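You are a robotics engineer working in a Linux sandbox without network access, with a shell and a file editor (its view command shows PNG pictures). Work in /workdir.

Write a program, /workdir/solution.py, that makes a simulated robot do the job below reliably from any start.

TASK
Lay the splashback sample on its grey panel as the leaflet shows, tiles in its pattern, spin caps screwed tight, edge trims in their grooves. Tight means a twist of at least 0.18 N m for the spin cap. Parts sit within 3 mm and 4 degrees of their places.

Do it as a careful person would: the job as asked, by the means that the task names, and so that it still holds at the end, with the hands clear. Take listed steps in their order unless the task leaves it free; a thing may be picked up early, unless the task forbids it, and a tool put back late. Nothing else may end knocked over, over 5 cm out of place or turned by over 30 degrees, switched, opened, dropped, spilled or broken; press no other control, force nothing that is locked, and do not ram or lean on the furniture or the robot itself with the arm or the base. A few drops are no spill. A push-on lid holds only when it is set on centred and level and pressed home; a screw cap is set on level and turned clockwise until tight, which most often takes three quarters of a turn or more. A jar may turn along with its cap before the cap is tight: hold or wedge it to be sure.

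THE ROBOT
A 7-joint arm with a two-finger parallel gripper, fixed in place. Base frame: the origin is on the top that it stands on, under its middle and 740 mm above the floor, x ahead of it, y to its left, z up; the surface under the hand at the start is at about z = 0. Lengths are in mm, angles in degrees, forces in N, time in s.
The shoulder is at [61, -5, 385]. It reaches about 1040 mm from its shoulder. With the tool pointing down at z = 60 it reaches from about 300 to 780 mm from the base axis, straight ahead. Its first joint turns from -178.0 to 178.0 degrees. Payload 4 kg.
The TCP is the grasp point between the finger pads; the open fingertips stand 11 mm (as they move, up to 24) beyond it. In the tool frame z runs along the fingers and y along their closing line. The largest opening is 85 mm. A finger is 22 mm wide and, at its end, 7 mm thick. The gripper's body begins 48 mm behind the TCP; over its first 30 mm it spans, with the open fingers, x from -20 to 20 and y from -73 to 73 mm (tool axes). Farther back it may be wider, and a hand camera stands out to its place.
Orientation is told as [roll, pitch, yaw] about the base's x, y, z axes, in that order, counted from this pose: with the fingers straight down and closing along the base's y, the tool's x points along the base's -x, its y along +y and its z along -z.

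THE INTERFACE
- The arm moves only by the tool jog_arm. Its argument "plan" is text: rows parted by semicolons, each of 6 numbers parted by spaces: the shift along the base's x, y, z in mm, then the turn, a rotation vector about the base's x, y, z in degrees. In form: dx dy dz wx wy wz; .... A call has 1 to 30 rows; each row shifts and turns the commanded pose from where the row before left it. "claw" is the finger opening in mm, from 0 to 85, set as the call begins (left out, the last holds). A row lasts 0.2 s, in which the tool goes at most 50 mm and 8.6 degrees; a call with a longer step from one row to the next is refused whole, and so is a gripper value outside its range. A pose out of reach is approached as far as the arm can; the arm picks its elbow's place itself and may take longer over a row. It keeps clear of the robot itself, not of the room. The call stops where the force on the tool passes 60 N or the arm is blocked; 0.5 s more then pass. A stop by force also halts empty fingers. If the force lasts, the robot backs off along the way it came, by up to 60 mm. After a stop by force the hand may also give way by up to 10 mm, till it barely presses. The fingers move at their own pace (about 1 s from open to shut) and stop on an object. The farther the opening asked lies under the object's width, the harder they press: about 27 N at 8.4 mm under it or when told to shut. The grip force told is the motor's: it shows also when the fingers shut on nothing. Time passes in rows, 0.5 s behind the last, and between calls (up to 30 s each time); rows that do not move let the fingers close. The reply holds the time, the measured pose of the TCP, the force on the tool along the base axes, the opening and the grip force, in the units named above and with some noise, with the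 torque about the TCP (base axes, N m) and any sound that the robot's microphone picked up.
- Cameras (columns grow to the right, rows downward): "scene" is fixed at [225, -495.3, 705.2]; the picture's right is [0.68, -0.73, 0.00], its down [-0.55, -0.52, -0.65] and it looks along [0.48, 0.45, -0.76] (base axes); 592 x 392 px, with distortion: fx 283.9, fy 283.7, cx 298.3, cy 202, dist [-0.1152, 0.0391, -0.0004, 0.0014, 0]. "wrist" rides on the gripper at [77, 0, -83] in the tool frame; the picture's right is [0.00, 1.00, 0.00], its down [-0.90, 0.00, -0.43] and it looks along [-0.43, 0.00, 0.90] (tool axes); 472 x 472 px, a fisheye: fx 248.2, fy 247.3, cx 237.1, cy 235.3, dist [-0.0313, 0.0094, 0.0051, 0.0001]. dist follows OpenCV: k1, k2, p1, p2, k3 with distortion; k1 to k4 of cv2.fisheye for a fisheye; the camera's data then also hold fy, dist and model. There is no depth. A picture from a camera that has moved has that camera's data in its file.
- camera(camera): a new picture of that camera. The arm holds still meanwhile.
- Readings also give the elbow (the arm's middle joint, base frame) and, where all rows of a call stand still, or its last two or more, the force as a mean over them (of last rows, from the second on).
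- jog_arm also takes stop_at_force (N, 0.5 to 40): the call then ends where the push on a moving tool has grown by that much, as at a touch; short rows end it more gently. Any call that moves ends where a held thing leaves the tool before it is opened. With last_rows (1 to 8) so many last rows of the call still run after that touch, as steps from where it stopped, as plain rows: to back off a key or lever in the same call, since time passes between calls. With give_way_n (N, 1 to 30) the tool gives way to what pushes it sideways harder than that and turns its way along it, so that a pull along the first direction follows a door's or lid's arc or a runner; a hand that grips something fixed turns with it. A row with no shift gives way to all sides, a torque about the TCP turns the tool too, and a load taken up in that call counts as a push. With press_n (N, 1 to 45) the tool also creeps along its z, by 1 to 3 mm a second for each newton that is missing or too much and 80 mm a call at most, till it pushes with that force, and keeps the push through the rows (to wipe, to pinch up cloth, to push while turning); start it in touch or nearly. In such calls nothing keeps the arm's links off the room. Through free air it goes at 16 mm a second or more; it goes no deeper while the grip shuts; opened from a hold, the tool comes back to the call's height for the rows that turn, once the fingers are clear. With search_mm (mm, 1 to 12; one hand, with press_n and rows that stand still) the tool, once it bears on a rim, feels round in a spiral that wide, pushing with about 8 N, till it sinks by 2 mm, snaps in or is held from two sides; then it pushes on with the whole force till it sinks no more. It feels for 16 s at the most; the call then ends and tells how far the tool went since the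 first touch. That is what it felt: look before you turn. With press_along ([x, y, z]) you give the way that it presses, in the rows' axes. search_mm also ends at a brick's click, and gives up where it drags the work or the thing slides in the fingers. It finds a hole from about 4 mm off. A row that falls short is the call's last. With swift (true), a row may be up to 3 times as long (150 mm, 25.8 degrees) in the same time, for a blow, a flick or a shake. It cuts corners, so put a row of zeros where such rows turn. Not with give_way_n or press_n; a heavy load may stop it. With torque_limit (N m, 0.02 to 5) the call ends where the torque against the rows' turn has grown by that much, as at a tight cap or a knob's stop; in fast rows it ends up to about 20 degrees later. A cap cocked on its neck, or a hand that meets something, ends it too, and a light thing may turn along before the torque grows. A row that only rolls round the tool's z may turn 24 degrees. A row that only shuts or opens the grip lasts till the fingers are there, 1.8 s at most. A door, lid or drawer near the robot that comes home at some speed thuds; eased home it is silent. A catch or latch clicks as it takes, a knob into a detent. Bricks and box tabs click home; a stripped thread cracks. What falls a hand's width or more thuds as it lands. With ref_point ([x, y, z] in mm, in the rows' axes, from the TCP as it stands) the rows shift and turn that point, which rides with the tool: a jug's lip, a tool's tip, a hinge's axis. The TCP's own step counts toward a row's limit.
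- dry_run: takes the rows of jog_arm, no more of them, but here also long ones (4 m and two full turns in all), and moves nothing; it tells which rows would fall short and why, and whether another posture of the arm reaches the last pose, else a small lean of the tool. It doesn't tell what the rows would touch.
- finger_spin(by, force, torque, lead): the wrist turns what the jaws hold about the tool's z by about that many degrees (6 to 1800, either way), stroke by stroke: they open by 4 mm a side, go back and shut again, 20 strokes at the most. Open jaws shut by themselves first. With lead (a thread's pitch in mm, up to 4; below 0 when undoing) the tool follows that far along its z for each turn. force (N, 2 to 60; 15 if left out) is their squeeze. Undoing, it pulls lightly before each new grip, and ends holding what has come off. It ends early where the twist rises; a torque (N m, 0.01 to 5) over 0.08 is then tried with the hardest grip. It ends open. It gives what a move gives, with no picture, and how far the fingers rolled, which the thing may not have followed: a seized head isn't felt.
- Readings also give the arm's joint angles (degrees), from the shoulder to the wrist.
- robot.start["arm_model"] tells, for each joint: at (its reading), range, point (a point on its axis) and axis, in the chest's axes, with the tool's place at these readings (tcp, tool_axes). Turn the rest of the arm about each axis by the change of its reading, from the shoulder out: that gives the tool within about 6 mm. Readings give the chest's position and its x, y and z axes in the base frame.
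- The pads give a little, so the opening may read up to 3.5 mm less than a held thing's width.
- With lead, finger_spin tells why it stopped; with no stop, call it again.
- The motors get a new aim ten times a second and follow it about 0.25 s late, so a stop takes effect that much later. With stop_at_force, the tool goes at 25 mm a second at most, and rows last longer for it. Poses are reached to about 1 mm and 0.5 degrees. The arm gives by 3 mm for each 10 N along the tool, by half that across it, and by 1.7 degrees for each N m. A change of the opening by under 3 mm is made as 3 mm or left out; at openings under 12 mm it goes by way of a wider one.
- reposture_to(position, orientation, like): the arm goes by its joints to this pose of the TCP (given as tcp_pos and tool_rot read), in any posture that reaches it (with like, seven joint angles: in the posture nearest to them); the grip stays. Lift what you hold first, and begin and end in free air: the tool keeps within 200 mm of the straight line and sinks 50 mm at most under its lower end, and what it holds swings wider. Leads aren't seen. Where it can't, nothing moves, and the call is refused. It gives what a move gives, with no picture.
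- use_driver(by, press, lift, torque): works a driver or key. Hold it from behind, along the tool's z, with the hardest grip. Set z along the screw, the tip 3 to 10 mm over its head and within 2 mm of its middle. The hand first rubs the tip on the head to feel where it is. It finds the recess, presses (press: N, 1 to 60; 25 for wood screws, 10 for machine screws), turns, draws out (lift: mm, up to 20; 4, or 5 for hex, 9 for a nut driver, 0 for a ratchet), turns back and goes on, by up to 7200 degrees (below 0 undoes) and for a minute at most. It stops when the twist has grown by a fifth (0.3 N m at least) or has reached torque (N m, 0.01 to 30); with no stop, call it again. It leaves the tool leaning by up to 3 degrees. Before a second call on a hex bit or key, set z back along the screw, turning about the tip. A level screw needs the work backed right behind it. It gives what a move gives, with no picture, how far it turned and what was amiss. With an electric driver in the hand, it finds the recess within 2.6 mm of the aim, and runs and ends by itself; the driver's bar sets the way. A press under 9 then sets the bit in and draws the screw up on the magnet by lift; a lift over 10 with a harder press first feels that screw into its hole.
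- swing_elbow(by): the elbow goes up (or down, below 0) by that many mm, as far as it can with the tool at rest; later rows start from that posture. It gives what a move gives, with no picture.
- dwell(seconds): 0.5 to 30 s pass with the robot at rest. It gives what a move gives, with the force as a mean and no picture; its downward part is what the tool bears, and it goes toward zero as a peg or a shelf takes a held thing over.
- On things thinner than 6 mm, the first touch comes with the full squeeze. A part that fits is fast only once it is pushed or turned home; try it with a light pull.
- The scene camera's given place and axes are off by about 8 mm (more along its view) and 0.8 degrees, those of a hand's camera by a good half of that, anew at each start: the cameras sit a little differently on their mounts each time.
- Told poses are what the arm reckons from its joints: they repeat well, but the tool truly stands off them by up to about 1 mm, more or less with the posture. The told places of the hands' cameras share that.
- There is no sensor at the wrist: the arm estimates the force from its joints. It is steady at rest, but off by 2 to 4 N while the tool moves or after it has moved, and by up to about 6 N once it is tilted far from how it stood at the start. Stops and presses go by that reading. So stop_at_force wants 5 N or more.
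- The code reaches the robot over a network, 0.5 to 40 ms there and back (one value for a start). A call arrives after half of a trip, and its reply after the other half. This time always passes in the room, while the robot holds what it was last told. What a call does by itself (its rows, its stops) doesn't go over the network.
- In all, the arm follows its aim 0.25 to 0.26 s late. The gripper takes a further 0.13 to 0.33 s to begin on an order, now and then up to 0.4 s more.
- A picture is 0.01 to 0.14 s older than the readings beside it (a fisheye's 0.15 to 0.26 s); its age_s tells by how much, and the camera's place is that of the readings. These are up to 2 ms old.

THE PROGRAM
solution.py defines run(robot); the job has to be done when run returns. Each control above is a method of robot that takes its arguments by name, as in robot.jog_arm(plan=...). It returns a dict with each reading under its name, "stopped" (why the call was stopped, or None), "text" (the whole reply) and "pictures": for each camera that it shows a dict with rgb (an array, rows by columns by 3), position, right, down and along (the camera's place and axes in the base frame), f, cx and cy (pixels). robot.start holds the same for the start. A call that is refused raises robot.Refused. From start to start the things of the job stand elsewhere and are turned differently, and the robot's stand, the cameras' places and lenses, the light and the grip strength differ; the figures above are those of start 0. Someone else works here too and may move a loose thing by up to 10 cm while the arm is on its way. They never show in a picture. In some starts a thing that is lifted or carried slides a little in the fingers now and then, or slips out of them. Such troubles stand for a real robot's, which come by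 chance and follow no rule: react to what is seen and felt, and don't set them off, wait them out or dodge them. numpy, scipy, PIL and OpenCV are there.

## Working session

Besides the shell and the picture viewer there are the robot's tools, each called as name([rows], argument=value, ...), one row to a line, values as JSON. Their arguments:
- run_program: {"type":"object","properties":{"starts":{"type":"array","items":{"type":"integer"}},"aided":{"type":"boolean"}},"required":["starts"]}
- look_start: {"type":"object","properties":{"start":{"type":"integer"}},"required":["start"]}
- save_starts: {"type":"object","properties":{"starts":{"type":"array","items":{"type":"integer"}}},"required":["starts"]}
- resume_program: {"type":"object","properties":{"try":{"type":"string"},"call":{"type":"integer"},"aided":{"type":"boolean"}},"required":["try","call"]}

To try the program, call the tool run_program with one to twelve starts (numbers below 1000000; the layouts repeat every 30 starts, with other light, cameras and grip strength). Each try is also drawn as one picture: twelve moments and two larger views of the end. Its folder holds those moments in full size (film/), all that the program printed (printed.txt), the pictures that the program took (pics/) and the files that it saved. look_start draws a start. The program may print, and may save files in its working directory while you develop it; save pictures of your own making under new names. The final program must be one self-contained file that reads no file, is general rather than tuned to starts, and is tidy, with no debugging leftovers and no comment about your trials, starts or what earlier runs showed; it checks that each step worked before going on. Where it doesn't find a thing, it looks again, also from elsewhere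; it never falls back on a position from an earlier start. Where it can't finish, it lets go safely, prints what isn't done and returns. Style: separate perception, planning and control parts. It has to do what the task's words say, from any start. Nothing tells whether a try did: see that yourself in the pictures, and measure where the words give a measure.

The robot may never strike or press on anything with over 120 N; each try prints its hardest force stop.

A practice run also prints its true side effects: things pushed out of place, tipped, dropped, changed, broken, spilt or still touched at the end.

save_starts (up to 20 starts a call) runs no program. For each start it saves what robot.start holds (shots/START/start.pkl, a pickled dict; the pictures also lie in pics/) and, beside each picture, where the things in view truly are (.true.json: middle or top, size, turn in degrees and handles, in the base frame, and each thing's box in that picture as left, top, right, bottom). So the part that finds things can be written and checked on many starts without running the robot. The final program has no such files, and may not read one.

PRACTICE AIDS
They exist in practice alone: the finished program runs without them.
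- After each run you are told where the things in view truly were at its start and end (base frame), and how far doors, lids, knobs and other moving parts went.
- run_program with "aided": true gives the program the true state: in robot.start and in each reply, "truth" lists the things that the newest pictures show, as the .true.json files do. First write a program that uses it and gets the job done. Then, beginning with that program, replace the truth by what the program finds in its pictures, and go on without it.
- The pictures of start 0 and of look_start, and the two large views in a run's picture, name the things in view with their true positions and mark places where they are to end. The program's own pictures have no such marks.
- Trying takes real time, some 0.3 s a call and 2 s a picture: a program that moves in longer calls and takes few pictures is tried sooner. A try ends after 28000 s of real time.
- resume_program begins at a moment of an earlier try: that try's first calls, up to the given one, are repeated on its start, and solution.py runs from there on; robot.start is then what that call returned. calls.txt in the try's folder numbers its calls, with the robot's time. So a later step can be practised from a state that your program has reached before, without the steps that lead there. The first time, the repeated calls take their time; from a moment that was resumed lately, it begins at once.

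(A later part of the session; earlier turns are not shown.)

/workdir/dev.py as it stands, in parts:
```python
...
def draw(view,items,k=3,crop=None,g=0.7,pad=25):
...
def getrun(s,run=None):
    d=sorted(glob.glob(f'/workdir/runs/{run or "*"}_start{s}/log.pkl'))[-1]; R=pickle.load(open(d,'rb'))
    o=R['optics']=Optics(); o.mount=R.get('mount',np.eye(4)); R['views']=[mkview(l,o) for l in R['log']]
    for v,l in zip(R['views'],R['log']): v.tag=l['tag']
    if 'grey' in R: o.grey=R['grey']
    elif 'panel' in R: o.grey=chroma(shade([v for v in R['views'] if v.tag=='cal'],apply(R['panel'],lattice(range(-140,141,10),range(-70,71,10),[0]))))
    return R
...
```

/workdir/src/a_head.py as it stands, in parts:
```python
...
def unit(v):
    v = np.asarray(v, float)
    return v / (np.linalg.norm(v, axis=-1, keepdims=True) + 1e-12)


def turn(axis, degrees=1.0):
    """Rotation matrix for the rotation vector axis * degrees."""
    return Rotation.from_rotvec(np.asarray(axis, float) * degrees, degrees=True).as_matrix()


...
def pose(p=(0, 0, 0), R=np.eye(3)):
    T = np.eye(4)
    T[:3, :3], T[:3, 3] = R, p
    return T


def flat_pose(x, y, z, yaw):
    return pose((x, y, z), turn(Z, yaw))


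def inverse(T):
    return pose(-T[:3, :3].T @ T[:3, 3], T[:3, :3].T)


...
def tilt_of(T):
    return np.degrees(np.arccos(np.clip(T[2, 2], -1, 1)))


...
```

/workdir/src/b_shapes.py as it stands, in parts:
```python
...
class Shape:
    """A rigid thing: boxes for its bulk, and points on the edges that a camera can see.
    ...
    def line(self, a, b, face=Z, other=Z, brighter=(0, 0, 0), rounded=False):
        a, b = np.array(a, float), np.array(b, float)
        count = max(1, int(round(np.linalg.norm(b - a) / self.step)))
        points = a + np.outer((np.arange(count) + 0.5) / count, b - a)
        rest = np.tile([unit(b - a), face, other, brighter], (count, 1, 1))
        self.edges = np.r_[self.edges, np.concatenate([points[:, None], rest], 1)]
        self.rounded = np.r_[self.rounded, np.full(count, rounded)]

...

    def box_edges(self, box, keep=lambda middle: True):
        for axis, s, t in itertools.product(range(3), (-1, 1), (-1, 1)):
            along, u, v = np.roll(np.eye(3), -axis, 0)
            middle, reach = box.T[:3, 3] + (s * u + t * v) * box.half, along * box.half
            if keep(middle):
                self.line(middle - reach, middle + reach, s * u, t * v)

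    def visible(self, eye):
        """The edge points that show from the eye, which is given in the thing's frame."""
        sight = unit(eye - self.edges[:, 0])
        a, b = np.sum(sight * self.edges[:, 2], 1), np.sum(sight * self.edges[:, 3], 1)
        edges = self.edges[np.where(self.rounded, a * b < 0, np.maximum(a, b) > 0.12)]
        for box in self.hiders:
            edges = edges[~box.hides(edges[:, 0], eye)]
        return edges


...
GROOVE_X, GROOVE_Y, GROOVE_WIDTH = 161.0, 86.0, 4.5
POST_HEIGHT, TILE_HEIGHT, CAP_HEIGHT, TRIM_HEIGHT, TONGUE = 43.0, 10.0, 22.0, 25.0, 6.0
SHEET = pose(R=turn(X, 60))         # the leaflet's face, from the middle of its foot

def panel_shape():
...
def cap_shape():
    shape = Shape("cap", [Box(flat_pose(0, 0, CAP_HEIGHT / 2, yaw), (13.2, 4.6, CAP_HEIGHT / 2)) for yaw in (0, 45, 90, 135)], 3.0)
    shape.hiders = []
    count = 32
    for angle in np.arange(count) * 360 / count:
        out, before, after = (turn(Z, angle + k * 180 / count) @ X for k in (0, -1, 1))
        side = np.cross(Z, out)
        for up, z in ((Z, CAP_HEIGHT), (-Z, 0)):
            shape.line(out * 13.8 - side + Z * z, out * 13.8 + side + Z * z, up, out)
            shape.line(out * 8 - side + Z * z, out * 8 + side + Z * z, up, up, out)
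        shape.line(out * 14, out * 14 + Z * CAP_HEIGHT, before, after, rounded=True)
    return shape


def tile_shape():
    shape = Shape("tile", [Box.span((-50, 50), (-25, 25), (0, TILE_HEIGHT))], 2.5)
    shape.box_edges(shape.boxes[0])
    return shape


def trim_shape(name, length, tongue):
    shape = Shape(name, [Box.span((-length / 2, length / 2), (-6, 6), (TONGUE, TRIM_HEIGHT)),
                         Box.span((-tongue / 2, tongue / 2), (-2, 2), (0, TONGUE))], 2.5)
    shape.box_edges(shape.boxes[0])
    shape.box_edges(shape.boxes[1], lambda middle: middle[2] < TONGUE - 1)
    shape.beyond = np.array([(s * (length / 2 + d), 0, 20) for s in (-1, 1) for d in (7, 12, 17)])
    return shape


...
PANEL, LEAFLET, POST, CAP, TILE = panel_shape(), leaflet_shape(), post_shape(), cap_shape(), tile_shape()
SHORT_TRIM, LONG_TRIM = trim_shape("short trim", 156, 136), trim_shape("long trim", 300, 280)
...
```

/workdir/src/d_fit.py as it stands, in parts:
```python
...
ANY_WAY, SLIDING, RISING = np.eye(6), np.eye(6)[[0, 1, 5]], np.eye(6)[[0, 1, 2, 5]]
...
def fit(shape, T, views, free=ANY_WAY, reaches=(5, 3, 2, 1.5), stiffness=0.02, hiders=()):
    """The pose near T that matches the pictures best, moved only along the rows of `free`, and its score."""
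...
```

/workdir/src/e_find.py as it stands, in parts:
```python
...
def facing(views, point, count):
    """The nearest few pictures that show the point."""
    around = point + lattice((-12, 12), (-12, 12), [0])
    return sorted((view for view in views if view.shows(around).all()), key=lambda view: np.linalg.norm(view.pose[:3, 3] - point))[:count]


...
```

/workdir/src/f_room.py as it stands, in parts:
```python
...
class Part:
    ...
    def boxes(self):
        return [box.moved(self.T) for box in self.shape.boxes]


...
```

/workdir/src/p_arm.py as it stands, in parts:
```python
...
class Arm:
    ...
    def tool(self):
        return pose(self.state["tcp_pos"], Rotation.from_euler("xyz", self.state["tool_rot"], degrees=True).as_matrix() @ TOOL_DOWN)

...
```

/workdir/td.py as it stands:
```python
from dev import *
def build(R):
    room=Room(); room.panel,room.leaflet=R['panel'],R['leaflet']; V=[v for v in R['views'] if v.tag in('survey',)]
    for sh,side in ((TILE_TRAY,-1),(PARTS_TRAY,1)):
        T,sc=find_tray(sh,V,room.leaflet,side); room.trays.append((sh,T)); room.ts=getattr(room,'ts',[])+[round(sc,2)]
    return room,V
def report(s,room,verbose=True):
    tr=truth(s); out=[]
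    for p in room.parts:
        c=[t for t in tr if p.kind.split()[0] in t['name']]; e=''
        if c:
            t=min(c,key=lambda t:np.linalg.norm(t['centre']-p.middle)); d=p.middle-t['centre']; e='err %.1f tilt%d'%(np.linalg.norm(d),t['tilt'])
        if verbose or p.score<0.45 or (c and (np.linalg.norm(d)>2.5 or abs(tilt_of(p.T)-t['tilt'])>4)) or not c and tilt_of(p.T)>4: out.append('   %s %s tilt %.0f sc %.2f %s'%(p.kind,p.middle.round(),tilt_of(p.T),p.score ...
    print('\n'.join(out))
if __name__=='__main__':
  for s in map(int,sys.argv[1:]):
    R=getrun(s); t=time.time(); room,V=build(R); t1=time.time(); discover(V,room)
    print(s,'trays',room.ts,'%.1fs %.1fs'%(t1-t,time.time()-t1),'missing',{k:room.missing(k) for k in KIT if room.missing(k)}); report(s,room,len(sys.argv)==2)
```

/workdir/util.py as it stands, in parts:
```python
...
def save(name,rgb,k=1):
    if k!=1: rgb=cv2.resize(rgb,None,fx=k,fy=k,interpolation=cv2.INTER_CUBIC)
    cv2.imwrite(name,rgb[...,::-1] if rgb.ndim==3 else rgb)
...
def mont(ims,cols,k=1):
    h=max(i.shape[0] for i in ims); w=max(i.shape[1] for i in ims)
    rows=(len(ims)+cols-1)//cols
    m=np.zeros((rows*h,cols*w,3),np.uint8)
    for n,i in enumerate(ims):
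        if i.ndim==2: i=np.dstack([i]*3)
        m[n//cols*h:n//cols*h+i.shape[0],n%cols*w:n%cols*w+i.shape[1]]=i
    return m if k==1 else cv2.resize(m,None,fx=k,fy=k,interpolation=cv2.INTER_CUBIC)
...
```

View /workdir/v/a.png

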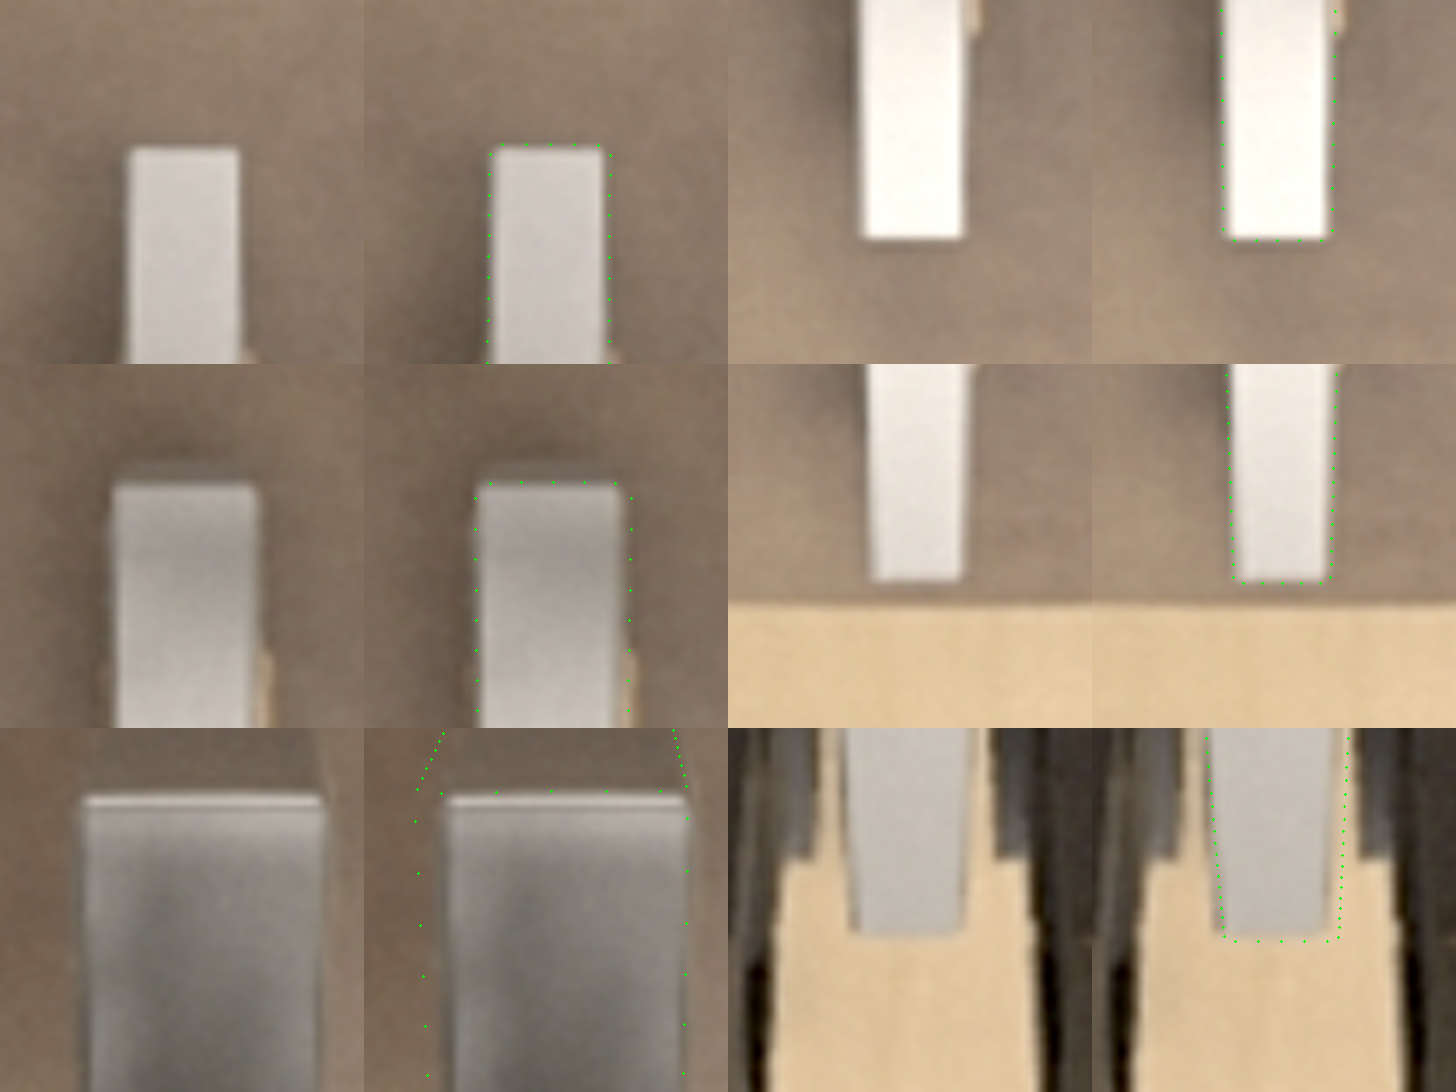

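```bash
cd /workdir && python3 - <<'E'
s=open('src/b_shapes.py').read()
a=s.index('    def box_edges('); b=s.index('    def visible(')
s=s[:a]+'''    def box_edges(self, box, keep=lambda middle: True, bevel=0.0):
        """The box's edges; with a bevel, the two faces at an edge each end that much short of it."""
        for axis, s, t in itertools.product(range(3), (-1, 1), (-1, 1)):
            along, u, v = np.roll(np.eye(3), -axis, 0) * [[1], [s], [t]]
            middle, reach = box.T[:3, 3] + (u + v) * box.half, along * (box.half - bevel)
            for face, other, inward in ((u, u, v), (v, v, u)) if bevel else ((u, v, u),):
                if keep(middle):
                    self.line(middle - bevel * inward - reach, middle - bevel * inward + reach, face, other)

'''+s[b:]
open('src/b_shapes.py','w').write(s)
E
cat > t1.py <<'E'
from td import *
def mk_tile(b):
    sh=Shape('tile',TILE.boxes,2.5); sh.box_edges(sh.boxes[0],bevel=b); return sh
def mk_trim(b):
    sh=Shape('t',SHORT_TRIM.boxes,2.5); sh.box_edges(sh.boxes[0],bevel=b); sh.box_edges(sh.boxes[1], lambda m: m[2] < TONGUE - 1); return sh
def mk_cap(H,Rt,Rs,r,Hs):
    sh=Shape('cap',CAP.boxes,3.0); sh.hiders=[]; count=32
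    for angle in np.arange(count) * 360 / count:
        out, before, after = (turn(Z, angle + k * 180 / count) @ X for k in (0, -1, 1)); side = np.cross(Z, out)
        for up, z in ((Z, H), (-Z, 0)):
            sh.line(out * Rt - side + Z * z, out * Rt + side + Z * z, up, out); sh.line(out * r - side + Z * z, out * r + side + Z * z, up, up, out)
        sh.line(out * Rs, out * Rs + Z * H, before, after, rounded=True)
    return sh
data={'tile':[],'trim':[],'cap':[]}
for s in (23,6):
    R=getrun(s,'010'); V=R['views']; L=R['log']
    for n,v in enumerate(V):
        if v.tag in('high','cal','survey'): continue
        for t in L[n]['truth'] or []:
            c=np.array(t['centre']); d=v.pose[:3,3]-c
            if np.linalg.norm(d)<200 and unit(d)[2]>0.75 and t['tilt']==0:
                if 'tile' in t['name'] and 'tile' in v.tag and (c[2]==14 and v.gap>80 or np.linalg.norm(c-v.tool[:3,3])<40): data['tile'].append((v,flat_pose(*c,t['yaw'])@pose(-Z*5)))
                if 'trim' in t['name']: data['trim'].append((v,flat_pose(*c,t['yaw'])@pose(-Z*12.5)))
    for k,T,sc,sl in R['snaps']['far left post']['parts']:
        if k=='cap' and tilt_of(T)<5:
            F=[v for v in facing([v for v in V if v.tag in('survey',) or 'post' in v.tag],T[:3,3],4)]
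            data['cap'].append((F,pose((T[0,3],T[1,3],9 if T[2,3]>5 else 0))))
print({k:len(v) for k,v in data.items()})
for name,mk in (('tile',mk_tile),('trim',mk_trim)):
    for b in (0,0.2,0.35,0.5,0.65,0.8):
        sh=mk(b); r=[(fit(sh,T,[v],RISING),T,v) for v,T in data[name][:70]]; dz=np.array([f[0][2,3]-T[2,3] for f,T,v in r]); h=np.array([v.gap<70 for f,T,v in r])
        print(name,b,'score %.2f'%np.mean([f[1] for f,T,v in r]),'dz free',np.percentile(dz[~h],(20,50,80)),'held',np.percentile(dz[h],(20,50,80)) if h.any() else '')
x=np.array([22,13.8,14,8,0.])
def sc(x): 
    sh=mk_cap(*x); return np.mean([fit(sh,T,F,np.eye(6)[:2],(4,2,1.5))[1] for F,T in data['cap']])
for it in range(2):
    for i,vals in enumerate((np.arange(22,26.1,.5),np.arange(12.8,14.3,.2),np.arange(13.2,14.5,.2),np.arange(7.4,8.7,.2))):
        r=[]
        for val in vals: y=x.copy(); y[i]=val; r.append(sc(y))
        x[i]=vals[np.argmax(r)]
        if it: print(vals,np.array(r))
print(x)
E
python3 t1.py
```

```text
{'tile': 84, 'trim': 42, 'cap': 7}
tile 0 score 0.71 dz free [-2.32 -1.17 -0.09] held [-1.26 -0.72 -0.05]
tile 0.2 score 0.71 dz free [-1.42 -0.25  1.07] held [-0.87 -0.08  0.49]
tile 0.35 score 0.69 dz free [-0.99  0.27  1.71] held [-0.43  0.33  0.68]
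tile 0.5 score 0.67 dz free [-0.47  0.83  2.57] held [-0.07  0.47  1.04]
tile 0.65 score 0.64 dz free [-0.02  1.21  3.5 ] held [0.35 0.84 1.6 ]
tile 0.8 score 0.63 dz free [0.31 1.82 4.31] held [0.74 1.2  2.12]
trim 0 score 0.75 dz free [-6.88 -4.58 -1.65] held [-7.06 -4.79 -1.17]
trim 0.2 score 0.77 dz free [-2.65 -1.24 -0.38] held [-3.08 -2.15 -0.54]
trim 0.35 score 0.76 dz free [-0.72  0.04  0.64] held [-0.69 -0.02  0.55]
trim 0.5 score 0.72 dz free [0.38 0.81 4.11] held [0.29 0.7  3.35]
trim 0.65 score 0.68 dz free [1.2  2.75 8.25] held [0.95 1.98 6.75]
trim 0.8 score 0.66 dz free [ 2.55  9.74 12.55] held [ 1.27  3.3  10.07]
[22.  22.5 23.  23.5 24.  24.5 25.  25.5 26. ] [0.42 0.46 0.51 0.56 0.61 0.65 0.65 0.61 0.56]
[12.8 13.  13.2 13.4 13.6 13.8 14.  14.2] [0.62 0.64 0.65 0.64 0.64 0.64 0.64 0.63]
[13.2 13.4 13.6 13.8 14.  14.2 14.4] [0.61 0.62 0.63 0.64 0.65 0.64 0.63]
[7.4 7.6 7.8 8.  8.2 8.4 8.6] [0.59 0.63 0.65 0.63 0.59 0.54 0.49]
[24.5 13.2 14.   7.8  0. ]
```

```bash
cd /workdir && python3 - <<'E'
s=open('src/b_shapes.py').read()
s=s.replace("43.0, 10.0, 22.0, 25.0, 6.0","43.0, 10.0, 24.5, 25.0, 6.0")
s=s.replace("out * 13.8 - side + Z * z, out * 13.8 + side","out * 13.3 - side + Z * z, out * 13.3 + side").replace("out * 8 - side + Z * z, out * 8 + side","out * 7.8 - side + Z * z, out * 7.8 + side")
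s=s.replace("""(0, TILE_HEIGHT))], 2.5)
    shape.box_edges(shape.boxes[0])""","""(0, TILE_HEIGHT))], 2.5)
    shape.box_edges(shape.boxes[0], bevel=0.25)""")
s=s.replace("""(0, TONGUE))], 2.5)
    shape.box_edges(shape.boxes[0])""","""(0, TONGUE))], 2.5)
    shape.box_edges(shape.boxes[0], bevel=0.35)""")
open('src/b_shapes.py','w').write(s)
E
for t in 'centre tile of the far row' 'left tile of the near row'; do sed -n "/===== $t/,/RESULT/p" runs/010_start6/trace.txt | grep -v 'pic \|lag' | tail -n +7 | sed -E "s/F \[.*\] M [^ ]+//; s/'size.*'yaw'/yaw/" | cut -c1-150; done
```

```text
# pick green [167.27 572.73   6.64] 5.14 0.55 [0. 0. 0. 0. 0. 0.]
   305 repo 498.3 [165.4, 572.7, 77.5] [0.2, -5.3, -4.0]  g 85.1 0.0 [73, 60, -18, 76, 28, 48, 74]   
   306 jog_ 499.4 [165.4, 572.7, 77.4] [0.2, -5.3, -4.0]  g 72.4 0.0  {'claw': 72.0}   
   307 jog_ 500.1 [165.4, 572.7, 77.4] [0.2, -5.3, -4.0]  g 72.4 0.1    
   308 jog_ 502.8 [165.5, 572.8, 27.7] [0.2, -5.3, -4.0]  g 72.4 0.0  {'stop_at_force': 10.0}  
   309 jog_ 504.6 [165.0, 572.3, 27.3] [0.1, -5.3, -4.0]  g 50.0 26.7  {'claw': 0.0}   
   310 jog_ 505.9 [165.1, 571.5, 63.9] [0.1, -5.2, -4.0]  g 30.8 1.1   stopped in row 5: the held thing left the tool; the commanded pose is now the m
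# truth {'centre': [171.0, 573.0, 10.0], yaw: -4.0, 'tilt': 5, 'foot_top_z': [0.0, 20.0]} [167.8  572.28  26.28] 0.00
# in hand 0.31 [ -1.74   0.61  16.47  -0.01 -28.44   0.1 ] vs seen [ -1.44   0.03  16.43   0.24 -28.61   0.29]
   313 repo 508.5 [164.9, 571.4, 160.1] [0.1, -5.2, -4.0]  g 0.0 21.5 [72, 52, -21, 75, 26, 57, 76]   
   314 repo 511.4 [370.0, 164.7, 159.7] [-0.2, 0.3, -89.5]  g 0.0 21.8 [27, 30, 0, 123, 0, 27, 63]   
   315 repo 512.5 [370.0, 165.1, 117.3] [-0.2, 0.1, -89.4]  g 0.0 21.7 [27, 36, 0, 125, 0, 19, 63]   
# sight 0.54 [-2.46  0.68 17.34 -0.09 23.33  0.4 ] panel 0.74 [-0.4  -0.08  0.64  0.    0.    0.  ]
   318 jog_ 514.6 [368.3, 163.8, 130.4] [-0.1, 5.0, -89.1]  g 0.0 22.5    
# sight 0.26 [-8.78  0.66 19.6  -0.15 -2.62  0.32] panel 0.76 [-0.07 -0.08  0.23  0.    0.    0.02]
# truth {'centre': [316.0, 166.0, 29.0], yaw: -89.0, 'tilt': 0, 'foot_top_z': [24.0, 34.0]} [369.42 160.92  72.09] 26.06
   321 jog_ 517.9 [370.2, 142.1, 124.1] [0.2, 31.0, -88.7]  g 0.0 21.8    
   322 jog_ 519.4 [368.5, 141.3, 124.4] [-0.2, 31.1, -89.2]  g 0.0 21.4    
   323 jog_ 520.9 [369.8, 141.8, 124.3] [0.4, 30.9, -88.5]  g 0.0 22.3    
   324 jog_ 522.4 [369.3, 142.1, 124.3] [-0.2, 31.0, -88.9]  g 0.0 21.4    
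   325 jog_ 527.5 [368.7, 142.6, 80.2] [-0.2, 31.0, -88.9]  g 0.0 22.1  {'stop_at_force': 6.0}  
# lowered False [ 0.69 -0.88  2.41  0.07 -0.21 -0.13]
   326 jog_ 529.2 [369.1, 142.1, 80.1] [-0.1, 31.4, -88.9]  g 60.0 0.0  {'claw': 60.0}   
   327 jog_ 531.0 [369.1, 141.8, 135.3] [0.0, 31.3, -88.9]  g 60.0 0.0    
   328 jog_ 532.1 [369.2, 141.7, 135.3] [0.0, 31.3, -88.9]  g 85.1 0.0  {'claw': 85.0}   
# RESULT centre tile of the far row 0.00 [-1.32 -2.75  4.89  1.56 -0.81  0.13] [370.32 165.5   29.  ] {'centre': [316.0, 166.0, 29.0], yaw: -89.0, 'ti
# pick green [546.46 618.07   9.79] 6.48 0.62 [-0.49  0.32 -1.13  0.94 -0.08 -0.21]
   435 repo 693.3 [559.9, 583.3, 86.4] [4.1, -26.8, 105.6]  g 85.1 0.0 [39, 82, -1, 23, -26, 70, -104]   
   436 jog_ 694.4 [558.8, 583.5, 86.2] [4.1, -26.8, 105.6]  g 72.4 0.1  {'claw': 72.0}   
   437 jog_ 695.2 [562.6, 583.6, 86.1] [4.2, -26.8, 105.6]  g 72.4 0.0    
   438 jog_ 697.9 [559.1, 582.6, 36.7] [4.2, -26.8, 105.6]  g 72.4 0.1  {'stop_at_force': 10.0}  
   439 jog_ 699.7 [559.1, 582.6, 36.7] [4.2, -26.8, 105.6]  g 50.0 26.3  {'claw': 0.0}   
   440 jog_ 701.4 [562.4, 584.5, 87.3] [4.1, -26.7, 105.6]  g 50.0 26.9    
# truth {'centre': [550.0, 620.0, 63.0], yaw: -72.0, 'tilt': 9, 'foot_top_z': [50.0, 76.0]} [546.62 629.1   60.74] 50.00
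# in hand 0.68 [-8.86 -0.09  3.79  0.4   3.74 -0.01] vs seen [-8.58  0.28  3.47  0.4   3.65 -0.12]
   443 repo 703.7 [562.1, 585.0, 159.6] [4.1, -26.8, 105.6]  g 50.0 26.6 [39, 78, -1, 19, -26, 77, -108]   
   444 repo 707.5 [382.6, 489.4, 123.7] [4.9, -12.9, -176.6]  g 50.0 26.3 [53, 63, 0, 56, -7, 73, -46]   
   445 repo 711.3 [260.7, 307.0, 160.1] [-0.2, -31.9, -89.6]  g 50.0 26.7 [66, 48, -1, 93, 14, 70, 15]   
   446 repo 712.2 [260.5, 306.8, 120.1] [-0.1, -32.0, -89.6]  g 50.0 26.4 [66, 52, -1, 93, 14, 65, 14]   
# sight 0.62 [-0.31  0.44 -0.2   0.11 -0.28 -0.16] panel 0.69 [ 0.03 -0.15  0.01  0.    0.    0.3 ]
   449 jog_ 714.5 [258.9, 317.8, 93.6] [0.7, -35.6, -89.1]  g 50.0 26.6    
# sight 0.56 [-0.34 -0.02  0.    0.16 -0.18 -0.2 ] panel 0.69 [-0.44 -0.31  0.05  0.    0.    0.37]
# truth {'centre': [261.0, 277.0, 76.0], yaw: 91.0, 'tilt': 1, 'foot_top_z': [71.0, 82.0]} [260.4  266.69  75.27] 0.06
   452 jog_ 717.0 [258.7, 317.9, 88.6] [0.6, -35.4, -89.1]  g 50.0 26.4    
   453 jog_ 718.7 [259.4, 317.4, 89.6] [0.9, -35.7, -89.6]  g 50.0 27.0    
   454 jog_ 720.2 [258.8, 317.9, 89.4] [0.9, -35.4, -89.2]  g 50.0 26.5    
   455 jog_ 721.8 [259.0, 317.6, 88.5] [0.7, -35.7, -89.4]  g 50.0 26.2    
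   456 jog_ 725.7 [259.1, 317.7, 56.4] [0.7, -35.7, -89.4]  g 50.0 26.7  {'stop_at_force': 6.0}  
# lowered False [-0.08 -0.    2.16  0.14 -0.01  0.11]
   457 jog_ 726.8 [259.1, 317.7, 56.4] [0.7, -35.7, -89.4]  g 60.4 0.1  {'claw': 60.0}   
   458 jog_ 728.5 [259.0, 317.3, 111.8] [0.7, -35.6, -89.4]  g 60.4 0.1    
   459 jog_ 729.8 [259.0, 317.5, 112.1] [0.7, -35.6, -89.4]  g 85.1 0.0  {'claw': 85.0}   
# RESULT left tile of the near row 0.59 [-0.39 -0.46 -1.24 -2.    0.84  0.1 ] [260.93 267.37  29.  ] {'centre': [261.0, 278.0, 29.0], yaw: 91.0, 'tilt
```

```bash
cd /workdir && cat > t1.py <<'E'
from td import *
R=getrun(6,'010'); V=R['views']; L=R['log']; ims=[]
idx=[n for n,v in enumerate(V) if v.tag=='left tile of the near row']; print(idx)
for n in idx:
    v=V[n]; t=min([t for t in L[n]['truth'] if 'green' in t['name']],key=lambda t:np.linalg.norm(np.array(t['centre'])-v.tool[:3,3])); print(t['centre'],t['yaw'],t['tilt'],t['foot_top_z'])
    T=flat_pose(*t['centre'],t['yaw'])@pose(-Z*5); res=[]
    for dx in (-10,-5,0,5,10):
        T2,sc=max((fit(TILE,T@pose(X*dx,turn(Y,a)),[v]) for a in (-t['tilt'],0,t['tilt'])),key=lambda r:r[1]); res.append(T2); print('   ',dx,round(sc,2),(inverse(T)@T2)[:3,3],round(tilt_of(T2),1))
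    ims.append(draw(v,[(TILE,res[2])],2,170))
save('v/a.png',mont(ims,3))
E
python3 t1.py
```

```text
[82, 83, 84, 85, 86, 87]
[547.0, 618.0, 13.0] -73.0 9 [0.0, 26.0]
    -10 0.62 [-7.62  0.1  -6.19] 8.7
    -5 0.8 [-0.63 -0.49 -3.56] 7.4
    0 0.8 [-0.62 -0.53 -3.46] 7.6
    5 0.77 [-0.58 -0.5  -3.51] 7.4
    10 0.61 [ 5.48 -0.01 -3.91] 8.2
[547.0, 618.0, 13.0] -73.0 9 [0.0, 26.0]
    -10 0.53 [-4.83 -0.91 -3.04] 8.8
    -5 0.75 [-2.77 -0.86 -2.52] 8.1
    0 0.75 [-2.64 -0.87 -2.43] 8.2
    5 0.6 [ 1.83 -0.9  -1.55] 6.0
    10 0.57 [ 8.1  -0.9  -0.85] 9.1
[550.0, 620.0, 63.0] -72.0 9 [50.0, 76.0]
    -10 0.63 [-7.35 -0.85 -1.53] 9.3
    -5 0.63 [-7.26 -0.84 -1.49] 9.3
    0 0.71 [-3.35 -0.95 -1.17] 8.2
    5 0.72 [-3.47 -0.94 -1.3 ] 8.2
    10 0.52 [ 4.85 -0.56 -0.47] 6.0
[261.0, 267.0, 100.0] 90.0 3 [92.0, 108.0]
    -10 0.6 [-6.46 -0.65 -0.49] 4.1
    -5 0.65 [-3.2  -0.37 -0.6 ] 3.0
    0 0.64 [-3.37 -0.36 -0.74] 3.1
    5 0.53 [ 2.89  0.26 -1.65] 0.8
    10 0.54 [ 3.38  0.23 -1.44] 0.8
[261.0, 277.0, 76.0] 91.0 1 [71.0, 82.0]
    -10 0.58 [-9.73  0.51 -0.59] 1.1
    -5 0.58 [-9.64  0.51 -0.57] 1.1
    0 0.58 [-3.82  0.21 -0.1 ] 1.2
    5 0.56 [-4.15  0.23 -0.33] 2.3
    10 0.53 [ 2.19  0.6  -1.47] 3.8
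[261.0, 278.0, 29.0] 91.0 0 [24.0, 34.0]
    -10 0.53 [-8.94  0.71 -0.28] 2.2
    -5 0.64 [-2.64  0.54 -0.46] 1.5
    0 0.75 [-0.27  0.62 -0.26] 1.2
    5 0.65 [3.84 0.51 0.24] 1.7
    10 0.54 [8.92 0.07 1.72] 3.4
```

View /workdir/v/a.png

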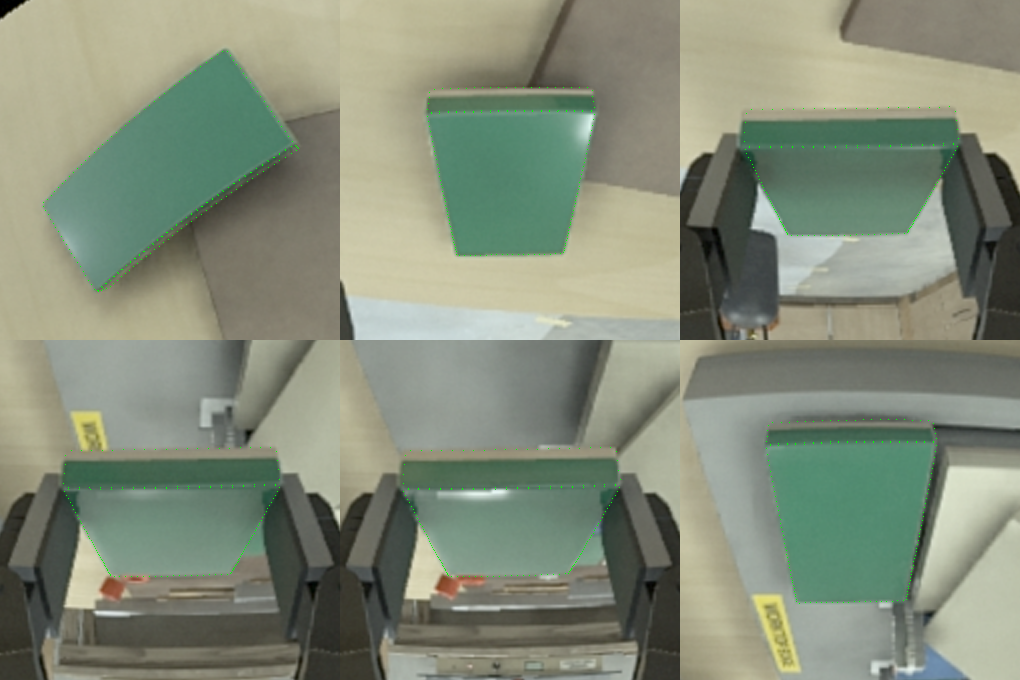

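```bash
cd /workdir && python3 - <<'E'
s=open('src/b_shapes.py').read()
s=s.replace("""    shape.box_edges(shape.boxes[0], bevel=0.25)
""","""    shape.box_edges(shape.boxes[0], bevel=0.25)
    for out, along in ((X * 50, Y * 25), (-X * 50, Y * 25), (Y * 25, X * 50), (-Y * 25, X * 50)):
        shape.line(out - along + Z * BISCUIT, out + along + Z * BISCUIT, unit(out), unit(out))
""")
s=s.replace("SHEET = pose(","BISCUIT = 3.0                       # a tile's sides are bare up to this height\nSHEET = pose(")
open('src/b_shapes.py','w').write(s)
E
python3 t1.py | awk 'NR>1' | paste -sd' ' | sed 's/  */ /g; s/\] \([0-9.]*\) \[\([0-9]\)/] \1\n[\2/g' | cut -c1-260
cat > t2.py <<'E'
from td import *
import copy
def mk(b):
    sh=panel_shape(); sh.box_edges(sh.boxes[0],lambda m:m[2]>-1,bevel=b); return sh
for s,run in ((23,'010'),(6,'010'),(1,'008'),(26,'008')):
    R=getrun(s,run); V=[v for v in R['views'] if v.tag=='cal']
    # measure the rim
    sh=Shape('rim',[],3.0); out=[]
    for n,(a,b) in {'x+':((175,-100,0),(175,100,0)),'x-':((-175,-100,0),(-175,100,0)),'y+':((-170,105,0),(170,105,0)),'y-':((-170,-105,0),(170,-105,0))}.items():
        sh=Shape('rim',[],3.0); sh.line(a,b); d=R['panel'][:3,0 if 'x' in n else 1]*(1 if '+' in n else -1)
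        T,sc=fit(sh,R['panel'],V,np.r_[d,0,0,0][None],(4,2,1.5)); out.append('%s %.2f (%.2f)'%(n,(T-R['panel'])[:3,3]@d,sc))
    for n,(x,y) in {'gx':((158.75,163.25),(-68,68)),'gy':((-141,141),(83.75,88.25)),'pk':((38.5,65.5),(13.5,40.5))}.items():
        r=[]
        for ax,k in itertools.product((0,1),(0,1)):
            sh=Shape('g',[],0.4 ); sg=2*k-1
            if ax==0: sh.line((x[k],y[0]+.7,0),(x[k],y[1]-.7,0),brighter=sg*X)
            else: sh.line((x[0]+.7,y[k],0),(x[1]-.7,y[k],0),brighter=sg*Y)
            d=R['panel'][:3,ax]; T,sc=fit(sh,R['panel'],V,np.r_[d,0,0,0][None],(3,2,1.5)); r.append((x,y)[ax][k]+(T-R['panel'])[:3,3]@d)
        out.append('%s %s'%(n,np.array(r)))
    print(s,*out)
E
python3 t2.py
```

```text
[547.0, 618.0, 13.0] -73.0 9 [0.0, 26.0] -10 0.61 [-4.45 1.62 -9.17] 8.7 -5 0.72 [-0.56 -0.7 -3.09] 7.9 0 0.72 [-0.54 -0.73 -3.01] 8.0 5 0.71 [-0.63 -0.51 -3.5 ] 7.5 10 0.56 [ 9.34 -0.37 -2.52] 8.6
[547.0, 618.0, 13.0] -73.0 9 [0.0, 26.0] -10 0.71 [-2.88 -0.82 -2.32] 8.3 -5 0.73 [-2.95 -0.87 -2.6 ] 8.2 0 0.74 [-2.92 -0.87 -2.5 ] 8.2 5 0.55 [ 1.77 -0.9 -1.59] 6.0 10 0.54 [ 8.03 -0.88 -0.86] 9.0
[550.0, 620.0, 63.0] -72.0 9 [50.0, 76.0] -10 0.49 [-13.25 -0.82 -2.25] 10.8 -5 0.56 [-7.24 -0.83 -1.49] 9.3 0 0.7 [-3.33 -0.93 -1.09] 8.2 5 0.42 [-0.81 -0.93 -0.65] 7.8 10 0.45 [ 4.72 -0.57 -0.53] 6.0
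[261.0, 267.0, 100.0] 90.0 3 [92.0, 108.0] -10 0.54 [-6.44 -0.66 -0.48] 4.1 -5 0.69 [-3.03 -0.36 -0.61] 3.1 0 0.68 [-3.18 -0.37 -0.67] 3.1 5 0.48 [ 2.96 0.24 -1.63] 0.9 10 0.49 [ 3.55 0.23 -1.39] 0.9
[261.0, 277.0, 76.0] 91.0 1 [71.0, 82.0] -10 0.54 [-9.82 0.53 -0.6 ] 1.1 -5 0.62 [-4.05 0.24 -0.18] 1.2 0 0.62 [-4.33 0.27 -0.27] 1.3 5 0.44 [-2.45 0.51 -1.05] 2.4 10 0.47 [ 2.31 0.57 -1.43] 3.8
[261.0, 278.0, 29.0] 91.0 0 [24.0, 34.0] -10 0.49 [-8.94 0.7 -0.28] 2.1 -5 0.58 [-2.58 0.54 -0.42] 1.5 0 0.74 [-0.72 0.55 -0.31] 0.5 5 0.62 [3.57 0.51 0.11] 1.7 10 0.53 [11.31 0.43 -0.06] 1.4
23 x+ 0.49 (0.81) x- 0.39 (0.85) y+ 0.38 (0.88) y- -0.06 (0.69) gx [159.22 163.01 -68.73  67.59] gy [-140.53  140.71   83.64   88.25] pk [38.33 65.41 13.48 40.5 ]
6 x+ 0.32 (0.85) x- 0.48 (0.87) y+ 0.32 (0.90) y- 0.07 (0.65) gx [159.06 162.86 -69.41  67.68] gy [-140.62  140.47   83.68   88.28] pk [38.33 65.4  13.39 40.73]
1 x+ 0.42 (0.86) x- 0.64 (0.82) y+ 0.30 (0.86) y- -0.04 (0.67) gx [158.93 163.04 -69.29  67.76] gy [-140.79  140.68   83.7    88.26] pk [38.26 65.26 13.48 40.64]
26 x+ 0.49 (0.73) x- 0.81 (0.77) y+ 0.40 (0.84) y- 0.13 (0.55) gx [159.54 162.68 -69.14  67.31] gy [-140.7   140.86   84.     88.03] pk [38.33 65.47 13.28 40.43]
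```

```bash
cd /workdir && ls && wc -l src/* e3.py dev.py
```

```text
_r.py
dev.py
e1.py
e2.py
e3.py
e4.py
explib.py
m0.pkl
mk.sh
mkr.py
pics
runs
shots
solution.py
src
start0
t1.py
t2.py
t3.py
t4.py
t5.py
t6.py
td.py
tp.py
util.py
v
   90 src/a_head.py
  247 src/b_shapes.py
  100 src/c_cam.py
   84 src/d_fit.py
  136 src/e_find.py
  209 src/f_room.py
   69 src/k_kin.py
   74 src/l_route.py
  169 src/m_grasp.py
   95 src/p_arm.py
   94 src/r_job.py
   50 src/x_exp.py
   64 e3.py
   40 dev.py
 1521 total
```

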